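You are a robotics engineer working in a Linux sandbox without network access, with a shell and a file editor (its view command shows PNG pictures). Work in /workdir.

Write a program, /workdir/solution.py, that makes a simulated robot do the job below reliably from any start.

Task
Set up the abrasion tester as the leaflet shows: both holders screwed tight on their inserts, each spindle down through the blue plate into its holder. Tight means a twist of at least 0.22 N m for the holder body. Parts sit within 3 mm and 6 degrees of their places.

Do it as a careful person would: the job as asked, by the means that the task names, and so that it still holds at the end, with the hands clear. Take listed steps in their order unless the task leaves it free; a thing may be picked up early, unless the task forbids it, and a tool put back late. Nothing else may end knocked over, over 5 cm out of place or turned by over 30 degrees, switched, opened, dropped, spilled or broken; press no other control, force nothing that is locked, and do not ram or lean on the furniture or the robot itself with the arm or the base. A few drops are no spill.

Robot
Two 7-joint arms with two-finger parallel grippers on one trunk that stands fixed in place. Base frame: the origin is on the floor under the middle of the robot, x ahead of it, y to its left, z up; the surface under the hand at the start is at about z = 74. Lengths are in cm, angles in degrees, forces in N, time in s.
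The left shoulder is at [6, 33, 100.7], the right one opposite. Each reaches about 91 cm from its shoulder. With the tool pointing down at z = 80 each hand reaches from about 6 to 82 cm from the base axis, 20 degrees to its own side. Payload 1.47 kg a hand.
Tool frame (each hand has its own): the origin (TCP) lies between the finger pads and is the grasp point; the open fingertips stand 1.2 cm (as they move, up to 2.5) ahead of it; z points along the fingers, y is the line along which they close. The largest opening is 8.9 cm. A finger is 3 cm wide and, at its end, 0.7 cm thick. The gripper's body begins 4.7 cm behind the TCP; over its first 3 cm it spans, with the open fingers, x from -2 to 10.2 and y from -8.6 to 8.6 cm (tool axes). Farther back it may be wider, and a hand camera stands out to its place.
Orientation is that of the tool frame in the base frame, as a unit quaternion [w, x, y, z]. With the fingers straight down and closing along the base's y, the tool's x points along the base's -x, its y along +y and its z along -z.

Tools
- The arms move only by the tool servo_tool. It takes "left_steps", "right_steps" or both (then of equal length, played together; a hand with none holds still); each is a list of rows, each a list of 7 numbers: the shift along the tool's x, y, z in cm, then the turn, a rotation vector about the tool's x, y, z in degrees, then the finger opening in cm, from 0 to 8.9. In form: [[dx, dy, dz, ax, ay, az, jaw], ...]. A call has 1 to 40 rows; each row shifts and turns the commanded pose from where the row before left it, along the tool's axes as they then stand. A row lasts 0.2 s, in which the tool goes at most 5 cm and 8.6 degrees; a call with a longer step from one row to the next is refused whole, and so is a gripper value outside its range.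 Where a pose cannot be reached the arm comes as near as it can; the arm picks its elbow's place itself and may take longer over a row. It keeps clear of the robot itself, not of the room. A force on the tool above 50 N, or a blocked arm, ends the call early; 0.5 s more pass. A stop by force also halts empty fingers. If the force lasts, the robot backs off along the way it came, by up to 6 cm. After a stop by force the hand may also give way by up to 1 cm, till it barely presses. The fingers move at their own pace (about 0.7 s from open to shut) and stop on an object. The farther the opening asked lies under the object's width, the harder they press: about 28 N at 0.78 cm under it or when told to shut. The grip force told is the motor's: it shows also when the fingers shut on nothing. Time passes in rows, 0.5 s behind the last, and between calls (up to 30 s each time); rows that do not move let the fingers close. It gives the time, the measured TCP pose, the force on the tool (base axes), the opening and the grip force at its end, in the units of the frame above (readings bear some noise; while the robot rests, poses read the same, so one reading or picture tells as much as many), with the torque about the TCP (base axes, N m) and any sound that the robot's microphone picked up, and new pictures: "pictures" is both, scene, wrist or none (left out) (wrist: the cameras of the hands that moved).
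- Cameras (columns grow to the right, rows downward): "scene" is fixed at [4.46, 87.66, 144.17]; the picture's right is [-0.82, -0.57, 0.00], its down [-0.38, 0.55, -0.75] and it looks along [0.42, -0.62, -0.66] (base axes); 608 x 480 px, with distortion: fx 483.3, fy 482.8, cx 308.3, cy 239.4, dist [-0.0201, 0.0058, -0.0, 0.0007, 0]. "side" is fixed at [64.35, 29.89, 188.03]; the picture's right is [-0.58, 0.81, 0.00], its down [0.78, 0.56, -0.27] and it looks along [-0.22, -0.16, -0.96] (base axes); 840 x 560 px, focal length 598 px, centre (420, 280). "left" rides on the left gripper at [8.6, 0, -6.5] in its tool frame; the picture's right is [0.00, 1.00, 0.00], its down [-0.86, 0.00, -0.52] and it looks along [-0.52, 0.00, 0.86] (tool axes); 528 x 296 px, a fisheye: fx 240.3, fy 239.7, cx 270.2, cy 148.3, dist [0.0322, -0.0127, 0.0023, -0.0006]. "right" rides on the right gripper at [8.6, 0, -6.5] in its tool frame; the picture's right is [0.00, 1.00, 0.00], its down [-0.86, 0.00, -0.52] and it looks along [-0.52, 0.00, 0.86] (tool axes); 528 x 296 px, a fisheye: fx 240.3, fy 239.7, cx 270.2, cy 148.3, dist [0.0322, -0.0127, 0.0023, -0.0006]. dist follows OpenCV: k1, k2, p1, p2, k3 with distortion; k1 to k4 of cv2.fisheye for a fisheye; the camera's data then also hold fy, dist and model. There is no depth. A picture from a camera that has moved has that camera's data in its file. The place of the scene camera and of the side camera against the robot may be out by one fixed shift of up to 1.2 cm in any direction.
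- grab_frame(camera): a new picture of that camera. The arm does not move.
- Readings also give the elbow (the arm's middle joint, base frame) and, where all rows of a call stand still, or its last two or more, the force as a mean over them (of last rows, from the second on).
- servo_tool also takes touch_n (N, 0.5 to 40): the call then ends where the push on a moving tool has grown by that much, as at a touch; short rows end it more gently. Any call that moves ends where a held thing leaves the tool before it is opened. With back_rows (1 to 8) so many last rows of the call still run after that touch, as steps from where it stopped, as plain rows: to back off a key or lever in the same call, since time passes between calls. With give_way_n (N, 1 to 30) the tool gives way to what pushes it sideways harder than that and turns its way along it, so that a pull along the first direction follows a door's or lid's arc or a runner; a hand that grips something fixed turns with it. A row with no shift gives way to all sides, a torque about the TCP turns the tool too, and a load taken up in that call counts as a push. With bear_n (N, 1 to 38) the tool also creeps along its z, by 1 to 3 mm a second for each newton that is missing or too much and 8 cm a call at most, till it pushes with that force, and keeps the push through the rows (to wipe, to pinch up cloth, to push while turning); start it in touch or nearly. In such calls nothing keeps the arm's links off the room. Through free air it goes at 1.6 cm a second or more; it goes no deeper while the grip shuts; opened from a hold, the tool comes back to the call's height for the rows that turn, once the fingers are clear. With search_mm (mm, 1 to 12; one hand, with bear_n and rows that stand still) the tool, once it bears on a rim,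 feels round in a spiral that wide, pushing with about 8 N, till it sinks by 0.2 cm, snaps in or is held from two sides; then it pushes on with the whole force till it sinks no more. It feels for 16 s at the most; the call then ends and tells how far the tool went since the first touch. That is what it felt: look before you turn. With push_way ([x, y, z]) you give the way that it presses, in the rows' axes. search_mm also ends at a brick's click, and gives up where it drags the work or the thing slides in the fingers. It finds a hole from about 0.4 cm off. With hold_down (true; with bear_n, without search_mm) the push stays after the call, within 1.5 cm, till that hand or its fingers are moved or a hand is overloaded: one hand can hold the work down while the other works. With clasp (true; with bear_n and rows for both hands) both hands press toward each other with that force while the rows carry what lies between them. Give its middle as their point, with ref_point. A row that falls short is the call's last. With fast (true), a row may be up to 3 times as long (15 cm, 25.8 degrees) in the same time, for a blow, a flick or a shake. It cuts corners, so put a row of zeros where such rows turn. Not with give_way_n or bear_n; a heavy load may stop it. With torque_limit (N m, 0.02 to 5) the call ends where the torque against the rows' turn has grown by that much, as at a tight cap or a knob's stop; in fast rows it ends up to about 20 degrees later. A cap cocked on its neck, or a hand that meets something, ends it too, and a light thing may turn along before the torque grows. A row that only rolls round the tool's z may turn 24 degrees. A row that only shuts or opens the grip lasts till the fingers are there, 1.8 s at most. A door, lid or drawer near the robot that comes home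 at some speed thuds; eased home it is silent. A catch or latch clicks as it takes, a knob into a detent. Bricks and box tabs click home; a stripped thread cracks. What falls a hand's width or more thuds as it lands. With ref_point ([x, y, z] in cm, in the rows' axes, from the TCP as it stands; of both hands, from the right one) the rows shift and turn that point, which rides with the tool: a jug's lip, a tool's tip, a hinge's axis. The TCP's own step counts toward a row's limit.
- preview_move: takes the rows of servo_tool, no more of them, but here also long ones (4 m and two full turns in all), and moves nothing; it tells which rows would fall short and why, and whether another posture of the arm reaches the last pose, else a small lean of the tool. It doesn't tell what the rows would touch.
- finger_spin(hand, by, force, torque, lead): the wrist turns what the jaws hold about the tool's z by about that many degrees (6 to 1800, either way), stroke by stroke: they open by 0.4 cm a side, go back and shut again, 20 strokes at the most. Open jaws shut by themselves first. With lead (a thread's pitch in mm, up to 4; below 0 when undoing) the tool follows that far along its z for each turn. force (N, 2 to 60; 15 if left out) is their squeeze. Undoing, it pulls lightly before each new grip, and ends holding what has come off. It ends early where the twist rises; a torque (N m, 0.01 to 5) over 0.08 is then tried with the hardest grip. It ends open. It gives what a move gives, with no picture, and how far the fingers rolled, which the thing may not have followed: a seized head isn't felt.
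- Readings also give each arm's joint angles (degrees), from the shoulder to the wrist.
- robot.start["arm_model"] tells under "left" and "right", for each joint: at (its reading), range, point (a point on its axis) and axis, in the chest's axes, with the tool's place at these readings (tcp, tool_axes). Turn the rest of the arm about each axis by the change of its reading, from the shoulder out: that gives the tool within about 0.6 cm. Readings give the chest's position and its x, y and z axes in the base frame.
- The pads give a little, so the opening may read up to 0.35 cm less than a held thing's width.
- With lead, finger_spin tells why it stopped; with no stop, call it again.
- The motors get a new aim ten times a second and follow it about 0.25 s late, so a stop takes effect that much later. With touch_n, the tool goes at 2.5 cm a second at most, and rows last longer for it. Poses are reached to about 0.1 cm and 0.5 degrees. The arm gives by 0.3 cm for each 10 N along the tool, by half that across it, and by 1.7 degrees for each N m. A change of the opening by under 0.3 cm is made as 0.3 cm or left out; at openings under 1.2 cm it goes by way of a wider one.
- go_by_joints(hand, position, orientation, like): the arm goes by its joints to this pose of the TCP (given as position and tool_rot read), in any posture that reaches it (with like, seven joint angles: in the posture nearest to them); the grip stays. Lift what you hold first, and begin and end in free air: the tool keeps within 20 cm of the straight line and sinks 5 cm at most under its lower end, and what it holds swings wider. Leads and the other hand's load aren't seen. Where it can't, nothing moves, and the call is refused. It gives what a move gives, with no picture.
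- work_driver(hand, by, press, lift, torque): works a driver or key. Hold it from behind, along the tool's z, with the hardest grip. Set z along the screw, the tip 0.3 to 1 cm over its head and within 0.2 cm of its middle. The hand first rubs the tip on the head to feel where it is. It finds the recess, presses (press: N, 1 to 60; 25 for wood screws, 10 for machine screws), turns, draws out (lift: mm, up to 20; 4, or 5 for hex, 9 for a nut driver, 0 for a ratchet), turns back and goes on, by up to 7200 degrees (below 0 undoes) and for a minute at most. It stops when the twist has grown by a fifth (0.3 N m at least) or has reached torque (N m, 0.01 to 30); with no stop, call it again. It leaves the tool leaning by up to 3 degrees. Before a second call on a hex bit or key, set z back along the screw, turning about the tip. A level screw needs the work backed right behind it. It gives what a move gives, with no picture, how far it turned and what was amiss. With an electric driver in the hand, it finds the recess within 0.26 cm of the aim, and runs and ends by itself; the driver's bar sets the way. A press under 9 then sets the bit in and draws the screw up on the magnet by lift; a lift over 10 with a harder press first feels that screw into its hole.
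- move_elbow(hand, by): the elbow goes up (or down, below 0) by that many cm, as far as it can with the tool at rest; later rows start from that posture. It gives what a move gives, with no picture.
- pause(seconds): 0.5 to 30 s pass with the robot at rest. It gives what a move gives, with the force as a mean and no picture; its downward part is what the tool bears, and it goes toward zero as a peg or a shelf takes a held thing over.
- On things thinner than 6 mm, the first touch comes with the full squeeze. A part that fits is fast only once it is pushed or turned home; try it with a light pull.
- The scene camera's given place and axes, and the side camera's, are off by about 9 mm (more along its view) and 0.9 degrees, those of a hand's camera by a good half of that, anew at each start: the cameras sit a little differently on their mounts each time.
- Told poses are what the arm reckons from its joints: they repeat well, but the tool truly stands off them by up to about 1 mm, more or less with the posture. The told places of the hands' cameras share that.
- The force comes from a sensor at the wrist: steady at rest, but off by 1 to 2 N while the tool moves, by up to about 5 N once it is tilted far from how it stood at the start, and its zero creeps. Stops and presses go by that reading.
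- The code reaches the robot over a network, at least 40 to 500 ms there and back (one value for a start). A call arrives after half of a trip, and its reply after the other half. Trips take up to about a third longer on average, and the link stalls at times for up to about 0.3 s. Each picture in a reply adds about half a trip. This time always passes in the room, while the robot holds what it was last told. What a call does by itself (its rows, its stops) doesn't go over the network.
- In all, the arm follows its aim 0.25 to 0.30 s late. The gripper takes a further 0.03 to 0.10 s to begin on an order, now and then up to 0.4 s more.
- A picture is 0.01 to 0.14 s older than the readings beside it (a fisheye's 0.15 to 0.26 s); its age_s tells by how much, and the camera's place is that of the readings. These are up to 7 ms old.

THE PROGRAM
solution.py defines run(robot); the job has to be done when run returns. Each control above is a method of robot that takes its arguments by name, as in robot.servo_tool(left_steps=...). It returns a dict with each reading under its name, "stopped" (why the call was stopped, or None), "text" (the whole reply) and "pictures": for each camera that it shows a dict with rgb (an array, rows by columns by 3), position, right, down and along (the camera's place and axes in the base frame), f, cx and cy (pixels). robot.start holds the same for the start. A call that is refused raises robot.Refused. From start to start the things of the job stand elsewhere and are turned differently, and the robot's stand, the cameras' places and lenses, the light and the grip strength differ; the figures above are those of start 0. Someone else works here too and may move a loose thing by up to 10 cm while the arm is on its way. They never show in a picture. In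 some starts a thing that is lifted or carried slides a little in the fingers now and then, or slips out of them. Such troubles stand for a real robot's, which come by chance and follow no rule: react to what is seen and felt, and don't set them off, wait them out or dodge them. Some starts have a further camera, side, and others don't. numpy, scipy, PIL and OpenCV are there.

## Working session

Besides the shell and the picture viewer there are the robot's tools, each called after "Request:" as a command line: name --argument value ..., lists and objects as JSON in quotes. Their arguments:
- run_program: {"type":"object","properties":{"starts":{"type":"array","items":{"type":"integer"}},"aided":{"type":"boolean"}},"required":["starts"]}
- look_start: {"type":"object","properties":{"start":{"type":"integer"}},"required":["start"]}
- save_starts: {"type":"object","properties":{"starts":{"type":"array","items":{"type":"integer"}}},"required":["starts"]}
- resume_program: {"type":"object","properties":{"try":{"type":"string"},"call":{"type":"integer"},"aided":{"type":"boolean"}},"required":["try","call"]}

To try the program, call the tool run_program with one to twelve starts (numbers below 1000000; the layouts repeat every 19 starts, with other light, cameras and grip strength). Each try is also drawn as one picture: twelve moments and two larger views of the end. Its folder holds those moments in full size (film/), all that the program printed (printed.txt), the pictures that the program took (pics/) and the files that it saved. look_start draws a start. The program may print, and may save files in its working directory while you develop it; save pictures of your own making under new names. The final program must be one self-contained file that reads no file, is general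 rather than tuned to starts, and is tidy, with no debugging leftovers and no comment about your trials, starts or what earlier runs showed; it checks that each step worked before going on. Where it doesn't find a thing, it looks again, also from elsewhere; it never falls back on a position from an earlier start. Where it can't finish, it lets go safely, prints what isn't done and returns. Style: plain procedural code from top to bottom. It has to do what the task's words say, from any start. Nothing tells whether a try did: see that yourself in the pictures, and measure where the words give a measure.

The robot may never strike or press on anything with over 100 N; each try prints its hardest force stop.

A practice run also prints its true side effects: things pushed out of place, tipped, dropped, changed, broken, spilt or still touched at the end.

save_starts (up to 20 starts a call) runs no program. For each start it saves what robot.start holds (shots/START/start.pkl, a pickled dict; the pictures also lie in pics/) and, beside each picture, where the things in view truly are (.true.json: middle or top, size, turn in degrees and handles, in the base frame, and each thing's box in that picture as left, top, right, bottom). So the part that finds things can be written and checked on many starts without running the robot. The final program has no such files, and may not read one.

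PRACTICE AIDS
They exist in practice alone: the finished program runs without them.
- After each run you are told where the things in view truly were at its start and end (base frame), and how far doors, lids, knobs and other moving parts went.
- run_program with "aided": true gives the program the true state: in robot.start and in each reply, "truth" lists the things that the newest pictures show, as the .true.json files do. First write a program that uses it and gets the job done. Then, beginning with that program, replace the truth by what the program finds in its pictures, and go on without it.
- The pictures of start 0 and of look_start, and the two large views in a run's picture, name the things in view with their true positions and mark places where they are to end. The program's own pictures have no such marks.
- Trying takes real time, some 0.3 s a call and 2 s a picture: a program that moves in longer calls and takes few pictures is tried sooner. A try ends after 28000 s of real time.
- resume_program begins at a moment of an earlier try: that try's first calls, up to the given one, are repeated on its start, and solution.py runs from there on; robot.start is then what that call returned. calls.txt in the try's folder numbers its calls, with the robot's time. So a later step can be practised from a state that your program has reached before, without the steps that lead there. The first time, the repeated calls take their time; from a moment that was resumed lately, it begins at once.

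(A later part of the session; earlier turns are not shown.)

```bash
cd /workdir && ls && cat motion.py
```

```text
__pycache__
aided.py
ba.py
cam.py
exp1.py
exp2.py
fit0.py
kin.py
lib0.py
m1.py
m2.py
m3.py
m4.py
m5.py
mont.py
motion.py
pics
runs
shots
solution.py
start0
th0.pkl
th8.pkl
th8_left0.pkl
th8_left1.pkl
th8_right0.pkl
th8_right1.pkl
truth.py
v
work.py
x_left0.npy
x_right0.npy
import itertools

import cv2
import numpy as np
from scipy.ndimage import gaussian_filter1d
from scipy.optimize import least_squares
from scipy.spatial.transform import Rotation

HANDS = ("left", "right")

# Per kind of part (cm): the width that is gripped, the height of the fingertips over the
# part's foot, how much wider the fingers open, and the part's radius and height.
PARTS = {
    "ring": dict(width=0.8, tips=0.8, spare=1.7, radius=6.0, height=1.4),
    "cup": dict(width=4.8, tips=0.3, spare=1.6, radius=2.4, height=1.4),
    "insert": dict(width=1.2, tips=0.9, spare=1.6, radius=1.9, height=1.9),
    "body": dict(width=2.1, tips=1.95, spare=1.6, radius=2.2, height=3.3),
    "ball": dict(width=1.9, tips=0.6, spare=1.4, radius=0.95, height=1.9),
    "plate": dict(width=1.6, tips=1.0, spare=1.8, radius=14.4, height=3.2),
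    "spindle": dict(width=0.8, tips=6.7, spare=1.7, radius=1.0, height=9.6),
    "weight": dict(width=5.0, tips=0.7, spare=1.6, radius=2.5, height=2.7),
}

# The tester's base in its own frame: origin on the bench under its middle, x along its
# length, y toward the three pins.
DISCS = [(7.8, -2.0), (-7.8, -2.0)]
BALL_CUPS = [(11.2, 5.66), (-11.2, 5.66), (0.0, -4.0)]
PINS = [(5.5, 6.0), (-5.5, 6.0), (0.0, 4.7)]
CRANKS = [(x + 0.7, y) for x, y in PINS]

# The leaflet's steps: the part, its places, the height of its foot there, and the height
# at which it can first meet something on the way down.
STEPS = [
    ("ring", DISCS, 3.4, 5.5),
    ("cup", DISCS, 4.8, 4.8),
    ("insert", DISCS, 5.1, 6.2),
    ("body", DISCS, 5.9, 7.0),
    ("ball", BALL_CUPS, 7.65, 8.4),
    ("plate", [(0.0, 0.9)], 9.6, 10.8),
    ("spindle", DISCS, 7.7, 12.2),
    ("weight", DISCS, 13.85, 17.3),
]

RING_WALL = 5.6
GRIP_GIVE = 1.0

state = {}


class Trouble(Exception):
    """A step went wrong in a way that may be tried again."""


# ---------------------------------------------------------------- arms

def command(name, **arguments):
    state["reply"] = getattr(state["robot"], name)(**arguments)
    return state["reply"]


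def reading(hand, name):
    return np.array(state["reply"][f"{hand}_{name}"], float)


def tool_pose(hand):
    w, x, y, z = reading(hand, "tool_rot")
    return reading(hand, "position"), Rotation.from_quat([x, y, z, w])


def wrap(angle):
    return (angle + 180) % 360 - 180


def about_z(angle):
    return Rotation.from_euler("z", angle, degrees=True)


def attitude(yaw, lean=0.0):
    """Fingers down, the camera on the side given by yaw, the fingers leaning toward that side."""
    return Rotation.from_euler("ZYX", [yaw, -lean, 180], degrees=True)


def yaw_and_lean(hand):
    x, y, z = tool_pose(hand)[1].as_matrix().T
    return np.degrees(np.arctan2(y[0], -y[1])), np.degrees(np.arctan2(x[2], -z[2]))


def shoulder(hand):
    return np.array(state["robot"].start["arm_model"][hand]["point"][0]) + state["robot"].start["chest position"]


def bearing(hand, position):
    """Direction from the shoulder; the wrist is in the middle of its range at this yaw."""
    away = position - shoulder(hand)
    return np.degrees(np.arctan2(away[1], away[0]))


def stretch(hand, position, rotation):
    """Distance from the shoulder to the wrist joint; the straight arm measures 64.9."""
    axis = rotation.apply([0, 0, 1])
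    back = shoulder(hand) - (position - 24.7 * axis)
    return np.hypot(back @ axis, np.linalg.norm(np.cross(back, axis)) - 7.6)


def fingertip(gap):
    """How far the fingertips stand ahead of the TCP at this opening."""
    return np.sqrt(5.5 ** 2 - (gap / 2 - 0.9) ** 2) - 3.0


def play(hand, rows, **options):
    """Sends rows (without their finger opening) in as many calls as it takes."""
    rows = [[*map(float, row), state["jaw"][hand]] for row in rows]
    for first in range(0, len(rows), 40):
        reply = command("servo_tool", **{hand + "_steps": rows[first:first + 40]}, **options)
        if reply["stopped"]:
            break
    return reply["stopped"]


def still(count):
    return [[0] * 6] * count


def set_jaw(hand, opening):
    state["jaw"][hand] = float(np.clip(opening, 0, 8.9))
    play(hand, still(4))


def path_to(hand, position, yaw, lean, pace):
    """Poses from here to there; the wrist turns the way that stays inside its range."""
    here, (yaw_now, lean_now) = reading(hand, "position"), yaw_and_lean(hand)
    wrist = reading(hand, "joint angles")[6] * (1 if hand == "left" else -1) + bearing(hand, here)
    yaw_now = wrist + wrap(yaw_now - wrist)
    yaw = bearing(hand, position) + wrap(yaw - bearing(hand, position))
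    count = int(max(np.linalg.norm(position - here) / pace, np.hypot(yaw - yaw_now, lean - lean_now) / 7.5)) + 1
    return [(here + t * (position - here), attitude(yaw_now + t * (yaw - yaw_now), lean_now + t * (lean - lean_now)))
            for t in np.arange(1, count + 1) / count]


def move(hand, position, yaw=None, lean=None, pace=4.0, touch=None):
    """Moves in a straight line; with touch, tells whether the hand met something."""
    position = np.array(position, float)
    if yaw is None:
        yaw, lean = yaw_and_lean(hand)
    poses = [tool_pose(hand)] + path_to(hand, position, yaw, lean, pace)
    rows = [[*r0.inv().apply(p1 - p0), *(r0.inv() * r1).as_rotvec(degrees=True)]
            for (p0, r0), (p1, r1) in zip(poses, poses[1:])]
    stopped = play(hand, rows + still(1), **({"touch_n": touch} if touch else {}))
    if stopped and touch:
        return True
    if stopped or np.linalg.norm(reading(hand, "position") - position) > 1.5:
        raise Trouble(f"the {hand} arm did not get to {position.round()}")
    return False


def settle(hand, position, yaw, lean, pace=4.0):
    """Moves, then takes out what the arm's own error has left."""
    for _ in range(4):
        move(hand, position, yaw, lean, pace)
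        here, rotation = tool_pose(hand)
        if np.linalg.norm(here - position) < 0.06 and (rotation.inv() * attitude(yaw, lean)).magnitude() < 0.006:
            break


def nudge(hand, shift, tilt=(0, 0, 0), spin=0.0, count=1, **options):
    """Shifts and tilts the commanded pose (base axes) and rolls the tool, keeping any push."""
    into_tool = tool_pose(hand)[1].inv()
    row = np.r_[into_tool.apply(shift), into_tool.apply(tilt)[:2], spin] / count
    return play(hand, [row] * count + still(3), **options)


# ---------------------------------------------------------------- keeping clear

def placed_at(thing, points):
    """Points of a thing's own frame in the robot's frame."""
    return about_z(thing["yaw"]).apply(np.array(points, float)) + thing["at"]


def block(thing, x, y, half_x, half_y, radius, height):
    """An upright obstacle with a rounded rectangle as its plan."""
    return [*placed_at(thing, [x, y, height]), thing["yaw"], half_x, half_y, radius]


def blocks_of(thing):
    kind = thing["kind"]
    if kind == "base":
        return ([block(thing, 0, 0, 15.8, 9.3, 0, 3.4)] + [block(thing, x, y, 0, 0, 5.2, 4.8) for x, y in DISCS]
                + [block(thing, x, y, 0, 0, 1.3, 8.4) for x, y in BALL_CUPS]
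                + [block(thing, x, y, 0, 0, 1.5, 9.1) for x, y in CRANKS]
                + [block(thing, x, y, 0, 0, 0.6, 10.8) for x, y in PINS])
    if kind == "stand":
        return [block(thing, 0, 0, 11.2, 2.8, 0, 0.6)] + [block(thing, x, 0, 0, 0, 1.3, 3.6) for x in (4.0, 8.6)]
    if kind == "leaflet":
        return [block(thing, 8 + k, 0, 9 - k, 22, 0, 3.6 * (k + 1)) for k in range(8)]
    if kind == "plate":
        return ([block(thing, 0, 0, 12.8, 6.6, 0, 0.5), block(thing, 0, 0, 2.6, 0.8, 0, 3.2)]
                + [block(thing, x, -2.9, 0, 0, 1.2, 2.6) for x in (-7.8, 7.8)])
    if kind == "spindle":
        return [block(thing, 0, 0, 0, 0, 1.0, 6.2), block(thing, 0, 0, 0, 0, 0.45, 9.6)]
    return [block(thing, 0, 0, 0, 0, PARTS[kind]["radius"], PARTS[kind]["height"])]


def obstacles(without=None):
    found = [b for thing in state["things"] if thing is not without for b in blocks_of(thing)]
    return np.array(found + [[*shoulder(hand)[:2], 135, 0, 0, 0, 9] for hand in HANDS])


def grid(xs, ys, zs):
    return np.array(list(itertools.product(xs, ys, zs)), float)


def finger_points(gap, side):
    sections = [(0, 1.5, 0.7), (0.9, 1.5, 0.7), (1.7, 1.5, 1.4), (3, 1.5, 1.4), (4, 2, 3.3), (5.5, 2, 3.6), (7, 2, 4.2)]
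    return np.vstack([grid(np.linspace(-wide, wide, 5), side * (gap / 2 + np.linspace(0, thick, 3)), [fingertip(gap) - back])
                      for back, wide, thick in sections])


def gripper_points(gap):
    """Points on the fingers, the housing and the camera, in the tool frame."""
    around = np.radians(np.arange(0, 360, 15))
    housing = [np.c_[5.2 * np.cos(around), 6.2 * np.sin(around), np.full(24, z)] for z in (-7.5, -10, -14, -20)]
    camera = grid(np.linspace(3, 10.4, 6), np.linspace(-2.2, 2.2, 4), (-4.7, -8, -11))
    return np.vstack([finger_points(gap, 1), finger_points(gap, -1), *housing, camera])


def clearances(points, blocks):
    """Least distance of the points from each block."""
    offset = points[:, None, :] - blocks[:, :3]
    cos, sin = np.cos(np.radians(blocks[:, 3])), np.sin(np.radians(blocks[:, 3]))
    along = np.maximum(abs(offset[..., 0] * cos + offset[..., 1] * sin) - blocks[:, 4], 0)
    across = np.maximum(abs(offset[..., 1] * cos - offset[..., 0] * sin) - blocks[:, 5], 0)
    return np.maximum(np.hypot(along, across) - blocks[:, 6], offset[..., 2]).min(0)


def travel(hand, position, yaw, lean, load=None, pace=4.0):
    """Goes up, across and down, high enough for the hand and its load (points in the tool frame)."""
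    points = gripper_points(state["jaw"][hand])
    points = points if load is None else np.vstack([points, load])
    blocks = obstacles(without=state["held"][hand])
    blocks = blocks[blocks[:, 2] < 130]
    here = reading(hand, "position")
    path = path_to(hand, np.r_[position[:2], here[2]], yaw, lean, 2.0)
    for height in np.arange(max(here[2], position[2]), 115, 1.0):
        if all(clearances(r.apply(points) + [*p[:2], height], blocks).min() > 1.8 for p, r in path):
            break
    if height > here[2] + 0.3:
        move(hand, [*here[:2], height], pace=2.0)
    move(hand, [*position[:2], height], yaw, lean, pace)
    settle(hand, position, yaw, lean, pace=2.0)


def park(hand):
    """Takes the hand to its own side of the bench, out of the other arm's way."""
    spot = shoulder(hand) + [24, 30 if hand == "left" else -30, 2]
    if np.linalg.norm(reading(hand, "position") - spot) > 3:
        travel(hand, spot, bearing(hand, spot), 0)


def take_turn(hand):
    park(HANDS[1 - HANDS.index(hand)])


# ---------------------------------------------------------------- choosing grips

def foot_in_tool(kind, lean, side):
    """Where the middle of the part's foot lies in the tool frame when it is gripped."""
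    part = PARTS[kind]
    from_corner = 1.5 if lean == 0 or kind in ("plate", "spindle") else 1.0
    over_foot = part["tips"] + from_corner * np.sin(np.radians(lean))
    on_edge = np.array([from_corner - 1.5, side * RING_WALL, fingertip(part["width"])])
    return on_edge + attitude(0, lean).inv().apply([0, 0, -over_foot])


def pose_cost(hand, foot, yaw, lean, in_tool, points, blocks):
    """How awkward it is to hold a part with its foot at this place; infinite if it cannot be done."""
    rotation = attitude(yaw, lean)
    position = foot - rotation.apply(in_tool)
    reach = [stretch(hand, position + [0, 0, up], rotation) for up in (0, 14)]
    turn = abs(wrap(yaw - bearing(hand, position)))
    if max(reach) > 63.5 or min(reach) < 17 or turn > 150:
        return np.inf
    points = rotation.apply(points) + position
    gaps = clearances(points, blocks[blocks[:, 2] > points[:, 2].min()])
    if gaps.min() < 0.2:
        return np.inf
    return (3 * np.sum(np.maximum(1.5 - gaps, 0) ** 2) + 0.4 * max(max(reach) - 59, 0)
            + 0.2 * max(28 - min(reach), 0) + (turn / 150) ** 4 + turn / 600)


def best_grip(thing, goal):
    """The hand, lean and yaws with which the thing is best taken from where it is to the goal."""
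    kind = thing["kind"]
    part = PARTS[kind]
    blocks = obstacles(without=thing)
    at_goal = blocks[np.hypot(*(blocks[:, :2] - goal["at"][:2]).T) > 1]
    at_start = blocks[np.hypot(*(blocks[:, :2] - thing["at"][:2]).T) > 1]
    points = np.vstack([gripper_points(part["width"] + extra) for extra in (0, part["spare"])])
    best = dict(cost=np.inf)
    for hand, lean, side in itertools.product(HANDS, (0, 12, 20, 28, 36), (1, -1) if kind == "ring" else (0,)):
        handicap = (lean / 10) ** 1.5 + 3 * state["misses"].count((id(thing), hand, lean))
        if handicap > best["cost"]:
            continue
        in_tool = foot_in_tool(kind, lean, side)
        yaws = thing["yaw"] + np.array([0, 180]) if kind == "plate" else np.arange(0, 360, 10)
        later = yaws + goal["yaw"] - thing["yaw"] if kind == "plate" else yaws
        taking = np.array([pose_cost(hand, thing["at"], yaw, lean, in_tool, points, at_start) for yaw in yaws])
        if np.isinf(taking.min()):
            continue
        leaving = np.array([pose_cost(hand, goal["at"], yaw, lean, in_tool, points, at_goal) for yaw in later])
        first, second = [np.argmin(taking + leaving)] * 2 if kind == "plate" else (taking.argmin(), leaving.argmin())
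        cost = handicap + taking[first] + leaving[second]
        if cost < best["cost"]:
            best = dict(cost=cost, hand=hand, lean=lean, in_tool=in_tool, take_yaw=yaws[first], leave_yaw=later[second])
    return best
```

```bash
cd /workdir && cat work.py && cat aided.py
```

```text
# ---------------------------------------------------------------- picking and placing

def load_points(kind, grip):
    """The rim of a held part's foot, in the tool frame."""
    around = np.radians(np.arange(0, 360, 10))
    rim = PARTS[kind]["radius"] * np.c_[np.cos(around), np.sin(around), 0 * around]
    return grip["in_tool"] + attitude(0, grip["lean"]).inv().apply(np.vstack([rim, rim / 2]))


def holds(hand, kind):
    return abs(reading(hand, "finger_gap") - PARTS[kind]["width"]) < 0.35 and reading(hand, "grasp_force") > 5


def hover(hand, thing, foot, yaw, lean, in_tool):
    """Brings the open hand to where its camera sees that place well."""
    rotation = attitude(yaw, lean)
    part = PARTS[thing["kind"]]
    back = 6 + part["height"] - part["tips"] + (5 if thing["kind"] in ("ring", "plate") else 0)
    travel(hand, foot - rotation.apply(in_tool + [0, 0, back]), yaw, lean)


def pick(thing, grip):
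    hand, lean, kind = grip["hand"], grip["lean"], thing["kind"]
    part = PARTS[kind]
    take_turn(hand)
    state["jaw"][hand] = 8.0
    planned, turned = thing["at"].copy(), thing["yaw"]
    hover(hand, thing, planned, grip["take_yaw"], lean, grip["in_tool"])
    look_closely(hand, thing)
    if np.linalg.norm(thing["at"] - planned) > 0.8:
        raise Trouble(f"the {kind} is not where it was")
    yaw = grip["take_yaw"] + (wrap(thing["yaw"] - turned) if kind == "plate" else 0)
    position = thing["at"] - attitude(yaw, lean).apply(grip["in_tool"])
    state["jaw"][hand] = part["width"] + part["spare"]
    settle(hand, position + [0, 0, part["height"] - part["tips"] + 1], yaw, lean, pace=2.0)
    if move(hand, position, yaw, lean, pace=0.5, touch=5):
        move(hand, position + [0, 0, 8], yaw, lean, pace=2.0)
        raise Trouble(f"the fingers met something on the way to the {kind}")
    settle(hand, position, yaw, lean)
    set_jaw(hand, part["width"] - GRIP_GIVE)
    if not holds(hand, kind):
        set_jaw(hand, part["width"] + part["spare"])
        move(hand, position + [0, 0, 8], yaw, lean, pace=2.0)
        raise Trouble(f"the grip on the {kind} missed")
    state["held"][hand] = thing
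    look_in_hand(hand, thing, grip)
    move(hand, position + [0, 0, 4.5 if kind == "spindle" else 2], yaw, lean, pace=0.7)


def lower_until_touch(hand, position, yaw, lean, slack):
    """Lowers a held part toward its place, hopping around it while the part lands too high."""
    hops = [(0, 0)] + [(r * np.cos(a), r * np.sin(a)) for r, count in ((0.13, 6), (0.26, 12))
                       for a in np.arange(count) * 2 * np.pi / count]
    for hop in hops:
        spot = position + [*hop, 0]
        if hop != (0, 0):
            height = reading(hand, "position")[2] + 0.4
            move(hand, [*reading(hand, "position")[:2], height], yaw, lean)
            move(hand, [*spot[:2], height], yaw, lean)
        move(hand, spot - [0, 0, 0.6], yaw, lean, pace=0.2, touch=3.5)
        note("touch", (reading(hand, "position") - position).round(2), reading(hand, "wrist_force"))
        if reading(hand, "position")[2] < position[2] + slack:
            return True
    return False


def place(thing, grip, goal):
    hand, lean, yaw, kind = grip["hand"], grip["lean"], grip["leave_yaw"], thing["kind"]
    rotation = attitude(yaw, lean)
    above = [0, 0, goal["entry"] - goal["at"][2] + 1.0]
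    travel(hand, goal["at"] - rotation.apply(grip["in_tool"]) + above, yaw, lean, load_points(kind, grip), pace=3.0)
    if not holds(hand, kind):
        state["held"][hand] = None
        raise Trouble(f"the {kind} slipped out")
    position = goal["at"] - rotation.apply(look_in_hand(hand, thing, grip))
    settle(hand, position + above, yaw, lean)
    if not lower_until_touch(hand, position, yaw, lean, 1.2 if kind == "ring" else 0.5):
        raise Trouble(f"the {kind} does not go into its place")
    set_jaw(hand, PARTS[kind]["width"] + 1.2)
    state["held"][hand] = None
    thing.update(at=goal["at"].copy(), yaw=goal["yaw"])
    move(hand, reading(hand, "position") + [0, 0, 4.5], yaw, lean, pace=1.0)
    state["jaw"][hand] = 8.0
    hover(hand, thing, thing["at"], yaw, lean, grip["in_tool"])
    look_closely(hand, thing)


# ---------------------------------------------------------------- screwing

def push(hand, centre, force, zero):
    """Presses the holder down with this force and none sideways; returns the shift that it took."""
    total = np.zeros(3)
    for _ in range(20):
        felt = reading(hand, "mean force") - zero
        position, rotation = tool_pose(hand)
        note("push", position, felt.round(1), total.round(2))
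        if abs(felt[2] - force) < 1.2 and np.hypot(*felt[:2]) < 1 + 0.02 * force:
            break
        softness = -total[2] / felt[2] if felt[2] > 6 else 0.035
        down = np.clip(0.8 * min(softness, 0.07) * (force - felt[2]), -0.45, 0.45)
        shift = np.r_[0.4 * (centre - position)[:2] + 0.025 * felt[:2], -down]
        if felt[2] > 6:
            shift[:2] -= total[:2] / total[2] * down
        tilt = np.degrees(np.cross(rotation.apply([0, 0, 1]), [0, 0, -1]))
        total += shift
        if nudge(hand, shift, 0.5 * tilt):
            raise Trouble("the push on the holder was stopped")
    return total


def grip_neck(hand, neck, turn):
    """Takes the body by its neck, fingertips on its shoulder; returns the force read without load."""
    yaw = bearing(hand, neck) + turn
    move(hand, neck + [0, 0, 0.5], yaw, 0)
    settle(hand, neck, yaw, 0)
    play(hand, still(3))
    zero = reading(hand, "mean force")
    set_jaw(hand, PARTS["body"]["width"] - GRIP_GIVE)
    if not holds(hand, "body"):
        raise Trouble("the holder body is not between the fingers")
    return zero


def release_neck(hand):
    set_jaw(hand, 3.6)
    nudge(hand, [0, 0, 0.5])


def screw_tight(body, centre):
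    """Runs the body down and tightens it; the push keeps the cup from turning along."""
    hand = min(HANDS, key=lambda h: abs(np.linalg.norm((centre - shoulder(h))[:2]) - 48))
    take_turn(hand)
    neck = centre + [0, 0, PARTS["body"]["tips"] + fingertip(2.1)]
    state["jaw"][hand] = 4.5
    travel(hand, neck + [0, 0, 4], bearing(hand, neck) + 135, 0)
    for stroke in range(5):
        shift = push(hand, neck, 13, grip_neck(hand, neck, 135))
        if nudge(hand, [0, 0, -0.075], spin=270, count=18):
            raise Trouble("the holder body jams")
        nudge(hand, -shift)
        note("stroke", stroke, reading(hand, "position"), reading(hand, "wrist_force"))
        release_neck(hand)
        neck[2] = max(neck[2] - 0.075, centre[2] - 0.35 + PARTS["body"]["tips"] + fingertip(2.1))
        watch(hand, "stroke")
    for attempt in range(4):
        zero = grip_neck(hand, neck, 50)
        twist_zero = reading(hand, "torque")[2]
        push(hand, neck, 45, zero)
        nudge(hand, [0, 0, 0], spin=60, count=20)
        note("turned", reading(hand, "position"), reading(hand, "mean force") - zero, reading(hand, "torque"))
        watch(hand, "turned")
        shift = push(hand, neck, 45, zero)
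        nudge(hand, [0, 0, 0], spin=-0.6)
        left = reading(hand, "torque")[2] - twist_zero
        stopped = nudge(hand, [0, 0, 0], spin=30, count=20, torque_limit=float(0.27 - left))
        note("verify", left, stopped, reading(hand, "wrist_force"))
        watch(hand, "verified")
        if not stopped:
            push(hand, neck, 2, zero)
        release_neck(hand)
        if stopped and "torque" in stopped:
            break
    else:
        note("NOT TIGHT")
    for turn in (-45, 45):
        grip_neck(hand, neck, turn)
        release_neck(hand)
    body["at"] = centre - [0, 0, 0.35]
    state["jaw"][hand] = 8.0
    move(hand, neck + [0, 0, 7.5], pace=2.0)
    look_closely(hand, body)


# ---------------------------------------------------------------- the job

def next_move(kind, goals):
    """Pairs loose parts with open places so that all of them can be served."""
    loose = [t for t in state["things"] if t["kind"] == kind and not t.get("set")]
    grips = {(i, j): best_grip(thing, goal) for i, thing in enumerate(loose) for j, goal in enumerate(goals)}
    count = min(len(loose), len(goals))
    pairings = [list(zip(parts, places)) for parts in itertools.combinations(range(len(loose)), count)
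                for places in itertools.permutations(range(len(goals)), count)]
    pairing = min(pairings, key=lambda pairs: sum(min(grips[pair]["cost"], 50) for pair in pairs))
    i, j = min(pairing, key=lambda pair: grips[pair]["cost"])
    return loose[i], goals[j], grips[i, j]


def do_step(kind, places, foot, entry):
    base = state["base"]
    goals = [dict(at=placed_at(base, [x, y, foot]), yaw=base["yaw"], entry=base["at"][2] + entry) for x, y in places]
    troubles = 0
    while goals:
        thing, goal, grip = next_move(kind, goals)
        note("plan", kind, thing["at"].round(1), goal["at"].round(1), {k: np.round(v, 1) if k != "hand" else v for k, v in grip.items()})
        try:
            pick(thing, grip)
            place(thing, grip, goal)
            if kind == "body":
                screw_tight(thing, goal["at"])
        except Trouble as trouble:
            note("TROUBLE", trouble)
            troubles += 1
            if troubles > 4 or any(state["held"].values()):
                raise
            survey_parts()
            continue
        thing["set"] = True
        goals = [g for g in goals if g is not goal]


def run(robot):
    state.update(robot=robot, reply=robot.start, things=[], misses=[], held=dict.fromkeys(HANDS),
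                 jaw=dict.fromkeys(HANDS, 8.9), correction={hand: np.zeros(6) for hand in HANDS})
    survey()
    for step in STEPS:
        do_step(*step)
    for hand in HANDS:
        park(hand)


import pickle, sys
LOG = {}
NAMES = {'clamp ring': 'ring', 'specimen cup': 'cup', 'pressing insert': 'insert', 'holder body': 'body', 'steel ball': 'ball',
         'guide plate': 'plate', 'spindle': 'spindle', 'loading weight': 'weight', 'abrasion tester base': 'base', 'spindle stand': 'stand', 'leaflet': 'leaflet'}
def note(*a):
    if 'out' not in LOG: LOG['out'] = open('out.txt', 'w', buffering=1)
    print('%.0f' % state['reply']['time'], *a, file=LOG['out'])
def snap(hand, tag, **more):
    r = command('grab_frame', camera=hand) if False else state['robot'].grab_frame(camera=hand)
    if 'f' not in LOG: LOG['f'] = open('views.pkl', 'wb')
    p = dict(r['pictures'][hand]); p['png'] = cv2.imencode('.png', p.pop('rgb'))[1]
    pos, rot = tool_pose(hand)
    pickle.dump(dict(tag=tag, hand=hand, pic=p, truth=r.get('truth'), pos=pos, quat=rot.as_quat(), gap=float(reading(hand, 'finger_gap')), time=state['reply']['time'], **more), LOG['f']); LOG['f'].flush()
    return r['truth']
def conv(t):
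    k = NAMES[t['name']]; at = np.array([*t['centre'][:2], t['foot_top_z'][0]], float); yaw = t['yaw']
    if k == 'leaflet':
        yaw += 90; at[:2] -= 7.5 * np.array([np.cos(np.radians(yaw)), np.sin(np.radians(yaw))])
    return dict(kind=k, at=at, yaw=float(yaw), tilt=t['tilt'])
def merge(T, into):
    for t in map(conv, T):
        if not any(o['kind'] == t['kind'] and np.linalg.norm((o['at'] - t['at'])[:2]) < 1 for o in into): into.append(t)
def survey_parts():
    found = [t for t in state['things'] if t.get('set') or t['kind'] in ('base', 'stand', 'leaflet')]
    for hand, spots in (('right', [(40, -28), (72, -28), (70, 2), (40, 2)]), ('left', [(40, 28), (72, 28), (70, 60), (40, 60)])):
        if state['things']: take_turn(hand)
        state['jaw'][hand] = 8.9
        for x, y in spots:
            position = np.array([x, y, 114]) - attitude(0, 31).apply([8.6, 0, -6.5])
            if reading(hand, 'position')[2] < 102: move(hand, [*reading(hand, 'position')[:2], 103])
            move(hand, position, 0, 31); play(hand, still(2))
            merge(snap(hand, 'survey'), found)
        if not state['things'] and hand == 'right':
            spot = shoulder(hand) + [24, -30, 2]; move(hand, spot, bearing(hand, spot), 0)
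    state['things'] = found
    note('things', [(t['kind'], t['at'].tolist(), t['tilt']) for t in found])
def survey():
    spot = shoulder('left') + [24, 30, 2]; move('left', [*reading('left', 'position')[:2], 104]); move('left', spot, bearing('left', spot), 0)
    survey_parts()
    base = state['base'] = [t for t in state['things'] if t['kind'] == 'base'][0]
    for hand in HANDS:
        take_turn(hand)
        middle = placed_at(base, [0, 0, 6])
        for turn, lean, distance in ((0, 31, 24), (0, 0, 24), (75, 10, 24), (140, 0, 30), (140, -12, 25), (-75, 10, 24), (-140, 0, 24)):
            rotation = attitude(bearing(hand, middle) + turn, lean)
            position = middle - rotation.apply(np.array([8.6, 0, -6.5]) + distance * np.array([-.52, 0, .86]))
            position[2] = max(position[2], base['at'][2] + 16)
            inward = about_z(bearing(hand, position)).apply([-1, 0, 0])
            while stretch(hand, position, rotation) > 61: position += inward
            travel(hand, position, bearing(hand, middle) + turn, lean); play(hand, still(1))
            merge([t for t in snap(hand, 'base') if t['name'] in ('leaflet', 'spindle stand')], state['things'])
    note('kinds', sorted(t['kind'] for t in state['things']))
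def nearest(T, kind, at):
    c = [t for t in map(conv, T) if t['kind'] == kind]
    return min(c, key=lambda t: np.linalg.norm(t['at'] - at)) if c else None
def look_closely(hand, thing):
    t = nearest(snap(hand, 'close', kind=thing['kind'], at=thing['at'].copy(), yaw=thing['yaw']), thing['kind'], thing['at'])
    if t is None or np.linalg.norm(t['at'] - thing['at']) > 11:
        note('close: not listed', thing['kind']); return
    note('close', thing['kind'], (t['at'] - thing['at']).round(2), t['tilt'])
    if abs(t['at'][2] - thing['at'][2]) < .25: t['at'][2] = thing['at'][2]
    thing.update(at=t['at'], yaw=t['yaw'])
def look_in_hand(hand, thing, grip):
    p, r = tool_pose(hand); at = p + r.apply(grip['in_tool'])
    T = snap(hand, 'held', kind=thing['kind'], in_tool=grip['in_tool'], lean=grip['lean'])
    c = [t for t in T if NAMES[t['name']] == thing['kind']]
    if not c:
        note('held: not listed'); return grip['in_tool']
    t = min(c, key=lambda t: np.linalg.norm(t['centre'] - at))
    foot = np.array(t['centre']) - [0, 0, PARTS[thing['kind']]['height'] / 2]
    note('held', thing['kind'], r.inv().apply(foot - at).round(2), 'tilt', t['tilt'], 'gap', reading(hand, 'finger_gap'), reading(hand, 'grasp_force'))
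    return r.inv().apply(foot - p) if np.linalg.norm(foot - at) < 2 else grip['in_tool']
def watch(hand, tag):
    if tag == 'stroke': return
    T = state['robot'].grab_frame(camera=hand)['truth']; p = reading(hand, 'position')
    s = [(t['name'][-4:], t['centre'], t['yaw']) for t in T if np.hypot(*(np.array(t['centre']) - p)[:2]) < 3 and t['name'][-3:] in ('cup', 'ody')]
    note('watch', tag, s, (s[0][2] - s[1][2] + 180) % 360 - 180 if len(s) == 2 else '')
```

```bash
cd /workdir && cat motion.py work.py aided.py > solution.py && python -c "import solution"
```

```text
(no output)
```

Request:
run_program --starts '[8]' --aided true

```text
start 8: the program crashed; ended at 776 s after 463 calls; force stops 0; side effects: abr body0 is still touched; picture: runs/022_start8/film.png
truly, at the start (base frame, cm): abrasion tester base middle [43.0, 12.0, 79.4], turned -90.0 degrees; guide plate middle [62.2, 48.9, 75.6], turned 179.0 degrees; steel ball middle [62.0, 8.2, 74.9], turned 44.0 degrees; steel ball middle [27.6, -17.0, 74.9], turned -174.0 degrees; steel ball middle [46.7, -20.9, 74.9], turned -89.0 degrees; clamp ring middle [35.1, 41.0, 74.7], turned 85.0 degrees; specimen cup middle [28.3, 22.7, 74.7], turned 94.0 degrees; pressing insert middle [28.6, 3.4, 74.9], turned -34.0 degrees; spindle middle [58.5, -23.2, 79.4], turned -90.0 degrees; loading weight middle [37.2, -9.9, 75.3], turned -66.0 degrees; clamp ring middle [37.3, 60.0, 74.7], turned 152.0 degrees; specimen cup middle [58.7, 0.2, 74.7], turned 129.0 degrees; pressing insert middle [40.4, -21.8, 74.9], turned 93.0 degrees; spindle middle [58.5, -27.8, 79.4], turned -90.0 degrees; loading weight middle [33.6, -17.9, 75.3], turned 170.0 degrees; holder body middle [48.1,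 -29.6, 75.6], turned -24.0 degrees
truly, at the end (base frame, cm): abrasion tester base middle [43.0, 12.0, 79.4], turned -90.0 degrees; guide plate middle [62.2, 48.9, 75.6], turned 179.0 degrees; steel ball middle [62.0, 8.2, 74.9], turned 44.0 degrees; steel ball middle [27.6, -17.0, 74.9], turned -174.0 degrees; steel ball middle [46.7, -20.9, 74.9], turned -89.0 degrees; clamp ring middle [41.0, 4.2, 78.1], turned -56.0 degrees; specimen cup middle [40.9, 19.8, 79.5], turned 109.0 degrees; pressing insert middle [41.0, 19.8, 80.0], turned -5.0 degrees; spindle middle [58.5, -23.2, 79.4], turned -90.0 degrees; loading weight middle [37.2, -9.9, 75.3], turned -66.0 degrees; clamp ring middle [41.1, 19.8, 78.1], turned 93.0 degrees; specimen cup middle [41.0, 4.1, 79.5], turned 151.0 degrees; pressing insert middle [41.0, 4.1, 80.0], turned 155.0 degrees; spindle middle [58.5, -27.8, 79.4], turned -90.0 degrees; loading weight middle [33.6, -17.9, 75.3], turned 170.0 degrees; holder body middle [41.0, 4.1, 81.2], turned 73.0 degrees
solution.py:419: RuntimeWarning: invalid value encountered in divide
  shift[:2] -= total[:2] / total[2] * down
Traceback (most recent call last):
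  File "solution.py", line 532, in run
    do_step(*step)
    ~~~~~~~^^^^^^^
  File "solution.py", line 515, in do_step
    screw_tight(thing, goal["at"])
    ~~~~~~~~~~~^^^^^^^^^^^^^^^^^^^
  File "solution.py", line 468, in screw_tight
    shift = push(hand, neck, 45, zero)
  File "solution.py", line 422, in push
    if nudge(hand, shift, 0.5 * tilt):
       ~~~~~^^^^^^^^^^^^^^^^^^^^^^^^^
  File "solution.py", line 169, in nudge
    return play(hand, [row] * count + still(3), **options)
  File "solution.py", line 114, in play
    reply = command("servo_tool", **{hand + "_steps": rows[first:first + 40]}, **options)
  File "solution.py", line 57, in command
    state["reply"] = getattr(state["robot"], name)(**arguments)
                     ~~~~~~~~~~~~~~~~~~~~~~~~~~~~~^^^^^^^^^^^^^
Refused: NaN is not a number from -150 to 150
```

```bash
cd /workdir && cat runs/022_start8/out.txt
```

```text
50 things [('base', [43.0, 12.0, 74.0], 0), ('plate', [62.2, 48.9, 74.0], 0), ('ball', [62.0, 8.2, 74.0], 0), ('ball', [27.6, -17.0, 74.0], 0), ('ball', [46.7, -20.9, 74.0], 0), ('ring', [35.1, 41.0, 74.0], 0), ('cup', [28.3, 22.7, 74.0], 0), ('insert', [28.6, 3.4, 74.0], 0), ('spindle', [58.5, -23.2, 74.6], 0), ('weight', [37.2, -9.9, 74.0], 0), ('ring', [37.3, 60.0, 74.0], 0), ('cup', [58.7, 0.2, 74.0], 0), ('insert', [40.4, -21.8, 74.0], 0), ('spindle', [58.5, -27.8, 74.6], 0), ('weight', [33.6, -17.9, 74.0], 0), ('body', [48.1, -29.6, 74.0], 0)]
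181 kinds ['ball', 'ball', 'ball', 'base', 'body', 'cup', 'cup', 'insert', 'insert', 'plate', 'ring', 'ring', 'spindle', 'spindle', 'weight', 'weight']
181 plan ring [37.3 60.  74. ] [41.  19.8 77.4] {'cost': np.float64(0.0), 'hand': 'left', 'lean': np.int64(0), 'in_tool': array([0. , 5.6, 3.3]), 'take_yaw': np.int64(50), 'leave_yaw': np.int64(350)}
200 close ring [0. 0. 0.] 0
215 held ring [-0.07 -0.07  0.04] tilt 0 gap 0.92 22.5
228 held ring [-0.02 -0.19  0.9 ] tilt 8 gap 0.92 22.1
237 touch [-0.03 -0.02 -0.01] [-0.5 -0.3 -1.7]
247 close ring [0.1 0.  0. ] 0
247 plan ring [35.1 41.  74. ] [41.   4.2 77.4] {'cost': np.float64(0.2), 'hand': 'left', 'lean': np.int64(0), 'in_tool': array([ 0. , -5.6,  3.3]), 'take_yaw': np.int64(90), 'leave_yaw': np.int64(310)}
256 close ring [0. 0. 0.] 0
268 held ring [ 0.08  0.14 -0.07] tilt 0 gap 0.92 21.7
280 held ring [0.05 0.12 0.34] tilt 5 gap 0.92 21.7
288 touch [-0.07 -0.01  0.29] [ 0.3  0.  -2.4]
296 close ring [0. 0. 0.] 0
296 plan cup [58.7  0.2 74. ] [41.   4.2 78.8] {'cost': np.float64(0.0), 'hand': 'left', 'lean': np.int64(0), 'in_tool': array([ 0. , -0. ,  2.6]), 'take_yaw': np.int64(330), 'leave_yaw': np.int64(320)}
305 close cup [0. 0. 0.] 0
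319 held cup [-0.05 -0.03  0.08] tilt 0 gap 4.8 20.7
328 held cup [-0.03 -0.    0.12] tilt 0 gap 4.8 20.7
332 touch [ 0.01 -0.   -0.02] [ 0.3 -0.5  0.3]
343 close cup [0. 0. 0.] 0
343 plan cup [28.3 22.7 74. ] [41.  19.8 78.8] {'cost': np.float64(0.2), 'hand': 'right', 'lean': np.int64(0), 'in_tool': array([ 0. , -0. ,  2.6]), 'take_yaw': np.int64(10), 'leave_yaw': np.int64(30)}
367 close cup [0. 0. 0.] 0
376 held cup [ 0.01 -0.11 -0.01] tilt 0 gap 4.75 20.2
386 held cup [ 0.08 -0.04 -0.03] tilt 0 gap 4.75 20.5
392 touch [-0.01  0.02  0.05] [-0.5  1.   0.4]
404 close cup [-0.1  0.   0. ] 0
404 plan insert [28.6  3.4 74. ] [41.  19.8 79.1] {'cost': np.float64(0.0), 'hand': 'left', 'lean': np.int64(0), 'in_tool': array([ 0. , -0. ,  3.4]), 'take_yaw': np.int64(310), 'leave_yaw': np.int64(340)}
424 close insert [0. 0. 0.] 0
437 held insert [ 0.08  0.01 -0.04] tilt 1 gap 1.24 20.9
445 held insert [ 0.12 -0.    0.02] tilt 0 gap 1.24 21.2
454 touch [ 0.02 -0.05 -0.03] [ 0.  -0.3  0.7]
465 close insert [0. 0. 0.] 0
465 plan insert [ 40.4 -21.8  74. ] [41.   4.2 79.1] {'cost': np.float64(0.0), 'hand': 'right', 'lean': np.int64(0), 'in_tool': array([ 0. , -0. ,  3.4]), 'take_yaw': np.int64(20), 'leave_yaw': np.int64(50)}
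481 close insert [0. 0. 0.] 0
491 held insert [ 0.04 -0.08 -0.04] tilt 0 gap 1.24 19.1
500 held insert [ 0.01 -0.05 -0.03] tilt 0 gap 1.24 19.7
508 touch [-0.02  0.01  0.  ] [-0.4  0.3  0.5]
519 close insert [0.  0.1 0. ] 0
519 plan body [ 48.1 -29.6  74. ] [41.   4.2 79.9] {'cost': np.float64(0.0), 'hand': 'right', 'lean': np.int64(0), 'in_tool': array([ 0. , -0. ,  4.4]), 'take_yaw': np.int64(340), 'leave_yaw': np.int64(50)}
526 close body [0. 0. 0.] 0
538 held body [-0.02 -0.07 -0.02] tilt 0 gap 2.21 22.1
550 held body [-0.02 -0.09  0.02] tilt 0 gap 2.21 22.1
558 touch [-0.03  0.03 -0.01] [-0.3  0.8 -0.2]
569 close body [0. 0. 0.] 0
601 push [41.04  4.29 84.37] [0.1 0.6 0.1] [0. 0. 0.]
603 push [41.07  4.22 84.36] [-0.9  2.4  7.3] [-0.01 -0.02 -0.36]
604 push [41.06  4.22 84.36] [ 0.2  1.1 10.4] [-0.07  0.02 -0.58]
606 push [41.06  4.21 84.36] [-0.3  1.3 12.3] [-0.11  0.04 -0.7 ]
608 push [41.06  4.22 84.35] [ 1.2 -0.2 11.6] [-0.14  0.07 -0.73]
609 push [41.06  4.22 84.35] [ 0.5  0.1 13.5] [-0.15  0.07 -0.81]
616 stroke 0 [41.    4.21 84.27] [ 0.3 -0.7  0.1]
636 push [41.04  4.21 84.25] [0.2 0.  0.1] [0. 0. 0.]
638 push [41.05  4.2  84.24] [-2.2  1.   7.6] [-0.01 -0.   -0.36]
639 push [41.04  4.2  84.24] [ 0.   0.8 10.5] [-0.09  0.02 -0.57]
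641 push [41.04  4.19 84.24] [-0.3  1.  12.3] [-0.12  0.04 -0.67]
648 stroke 1 [40.98  4.22 84.17] [ 0.3 -0.5  0.1]
666 push [41.    4.19 84.23] [-0.5  0.1  0.1] [0. 0. 0.]
668 push [41.01  4.18 84.22] [-2.1  0.6  5.7] [-0.01  0.01 -0.36]
670 push [41.01  4.19 84.22] [-1.7 -0.3  9. ] [-0.07  0.03 -0.57]
671 push [41.03  4.18 84.21] [-1.2  0.6 12.2] [-0.14  0.04 -0.76]
673 push [41.02  4.18 84.19] [-0.3 -0.4 13.7] [-0.19  0.06 -0.8 ]
680 stroke 2 [40.97  4.2  84.14] [ 0.8 -0.4 -0.2]
696 push [40.99  4.26 84.15] [ 0.3 -0.1 -0. ] [0. 0. 0.]
697 push [40.99  4.25 84.15] [0.3 1.3 5.4] [ 0.01 -0.03 -0.36]
699 push [41.    4.24 84.14] [-2.8  1.2  9.7] [ 0.02 -0.01 -0.58]
701 push [41.06  4.24 84.13] [-2.3  1.9 12.7] [-0.04 -0.01 -0.73]
702 push [41.05  4.24 84.13] [-1.   0.9 12.3] [-0.12  0.03 -0.75]
704 push [41.04  4.23 84.12] [ 1.1  1.5 11.9] [-0.17  0.03 -0.78]
706 push [41.02  4.22 84.12] [ 2.   0.4 13.1] [-0.17  0.06 -0.84]
707 push [41.02  4.22 84.12] [ 0.3 -0.3 13.7] [-0.13  0.07 -0.83]
714 stroke 3 [40.95  4.22 84.08] [ 0.5 -0.4 -0.1]
730 push [40.95  4.21 84.08] [0.  0.  0.1] [0. 0. 0.]
732 push [40.96  4.21 84.08] [-2.5  1.   7.6] [ 0.02 -0.   -0.36]
733 push [41.    4.18 84.07] [-3.9  1.4 11.3] [-0.02  0.02 -0.57]
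735 push [40.99  4.18 84.07] [-0.5  0.6 10.5] [-0.12  0.06 -0.64]
736 push [40.99  4.19 84.05] [ 0.2 -0.5 13. ] [-0.15  0.1  -0.76]
743 stroke 4 [40.98  4.18 84.04] [ 1.7 -0.7  0.3]
758 push [41.03  4.21 84.  ] [ 0.3 -0.3  0.4] [0. 0. 0.]
760 push [41.04  4.21 84.  ] [-2.4  0.6  8.2] [-0.   -0.01 -0.45]
761 push [41.06  4.19 83.99] [-3.   0.9 16.7] [-0.08 -0.01 -0.9 ]
763 push [41.08  4.19 83.99] [-2.8  1.2 23.7] [-0.23  0.01 -1.35]
765 push [41.08  4.18 83.97] [-0.8  1.8 31.8] [-0.4   0.04 -1.8 ]
766 push [41.08  4.18 83.97] [ 1.   0.1 38.2] [-0.55  0.11 -2.25]
768 push [41.08  4.18 83.97] [ 1.3  0.4 43.4] [-0.64  0.13 -2.57]
770 push [41.08  4.18 83.97] [-0.9 -0.2 45.8] [-0.66  0.15 -2.65]
775 turned [41.02  4.01 83.95] [-3.16 -2.09 46.82] [0.24 0.42 0.19]
775 watch turned [(' cup', [41.0, 4.1, 79.5], 151.0), ('body', [41.0, 4.1, 81.2], 73.0)] 78.0
775 push [41.02  4.01 83.95] [-3.2 -2.1 46.8] [0. 0. 0.]
```

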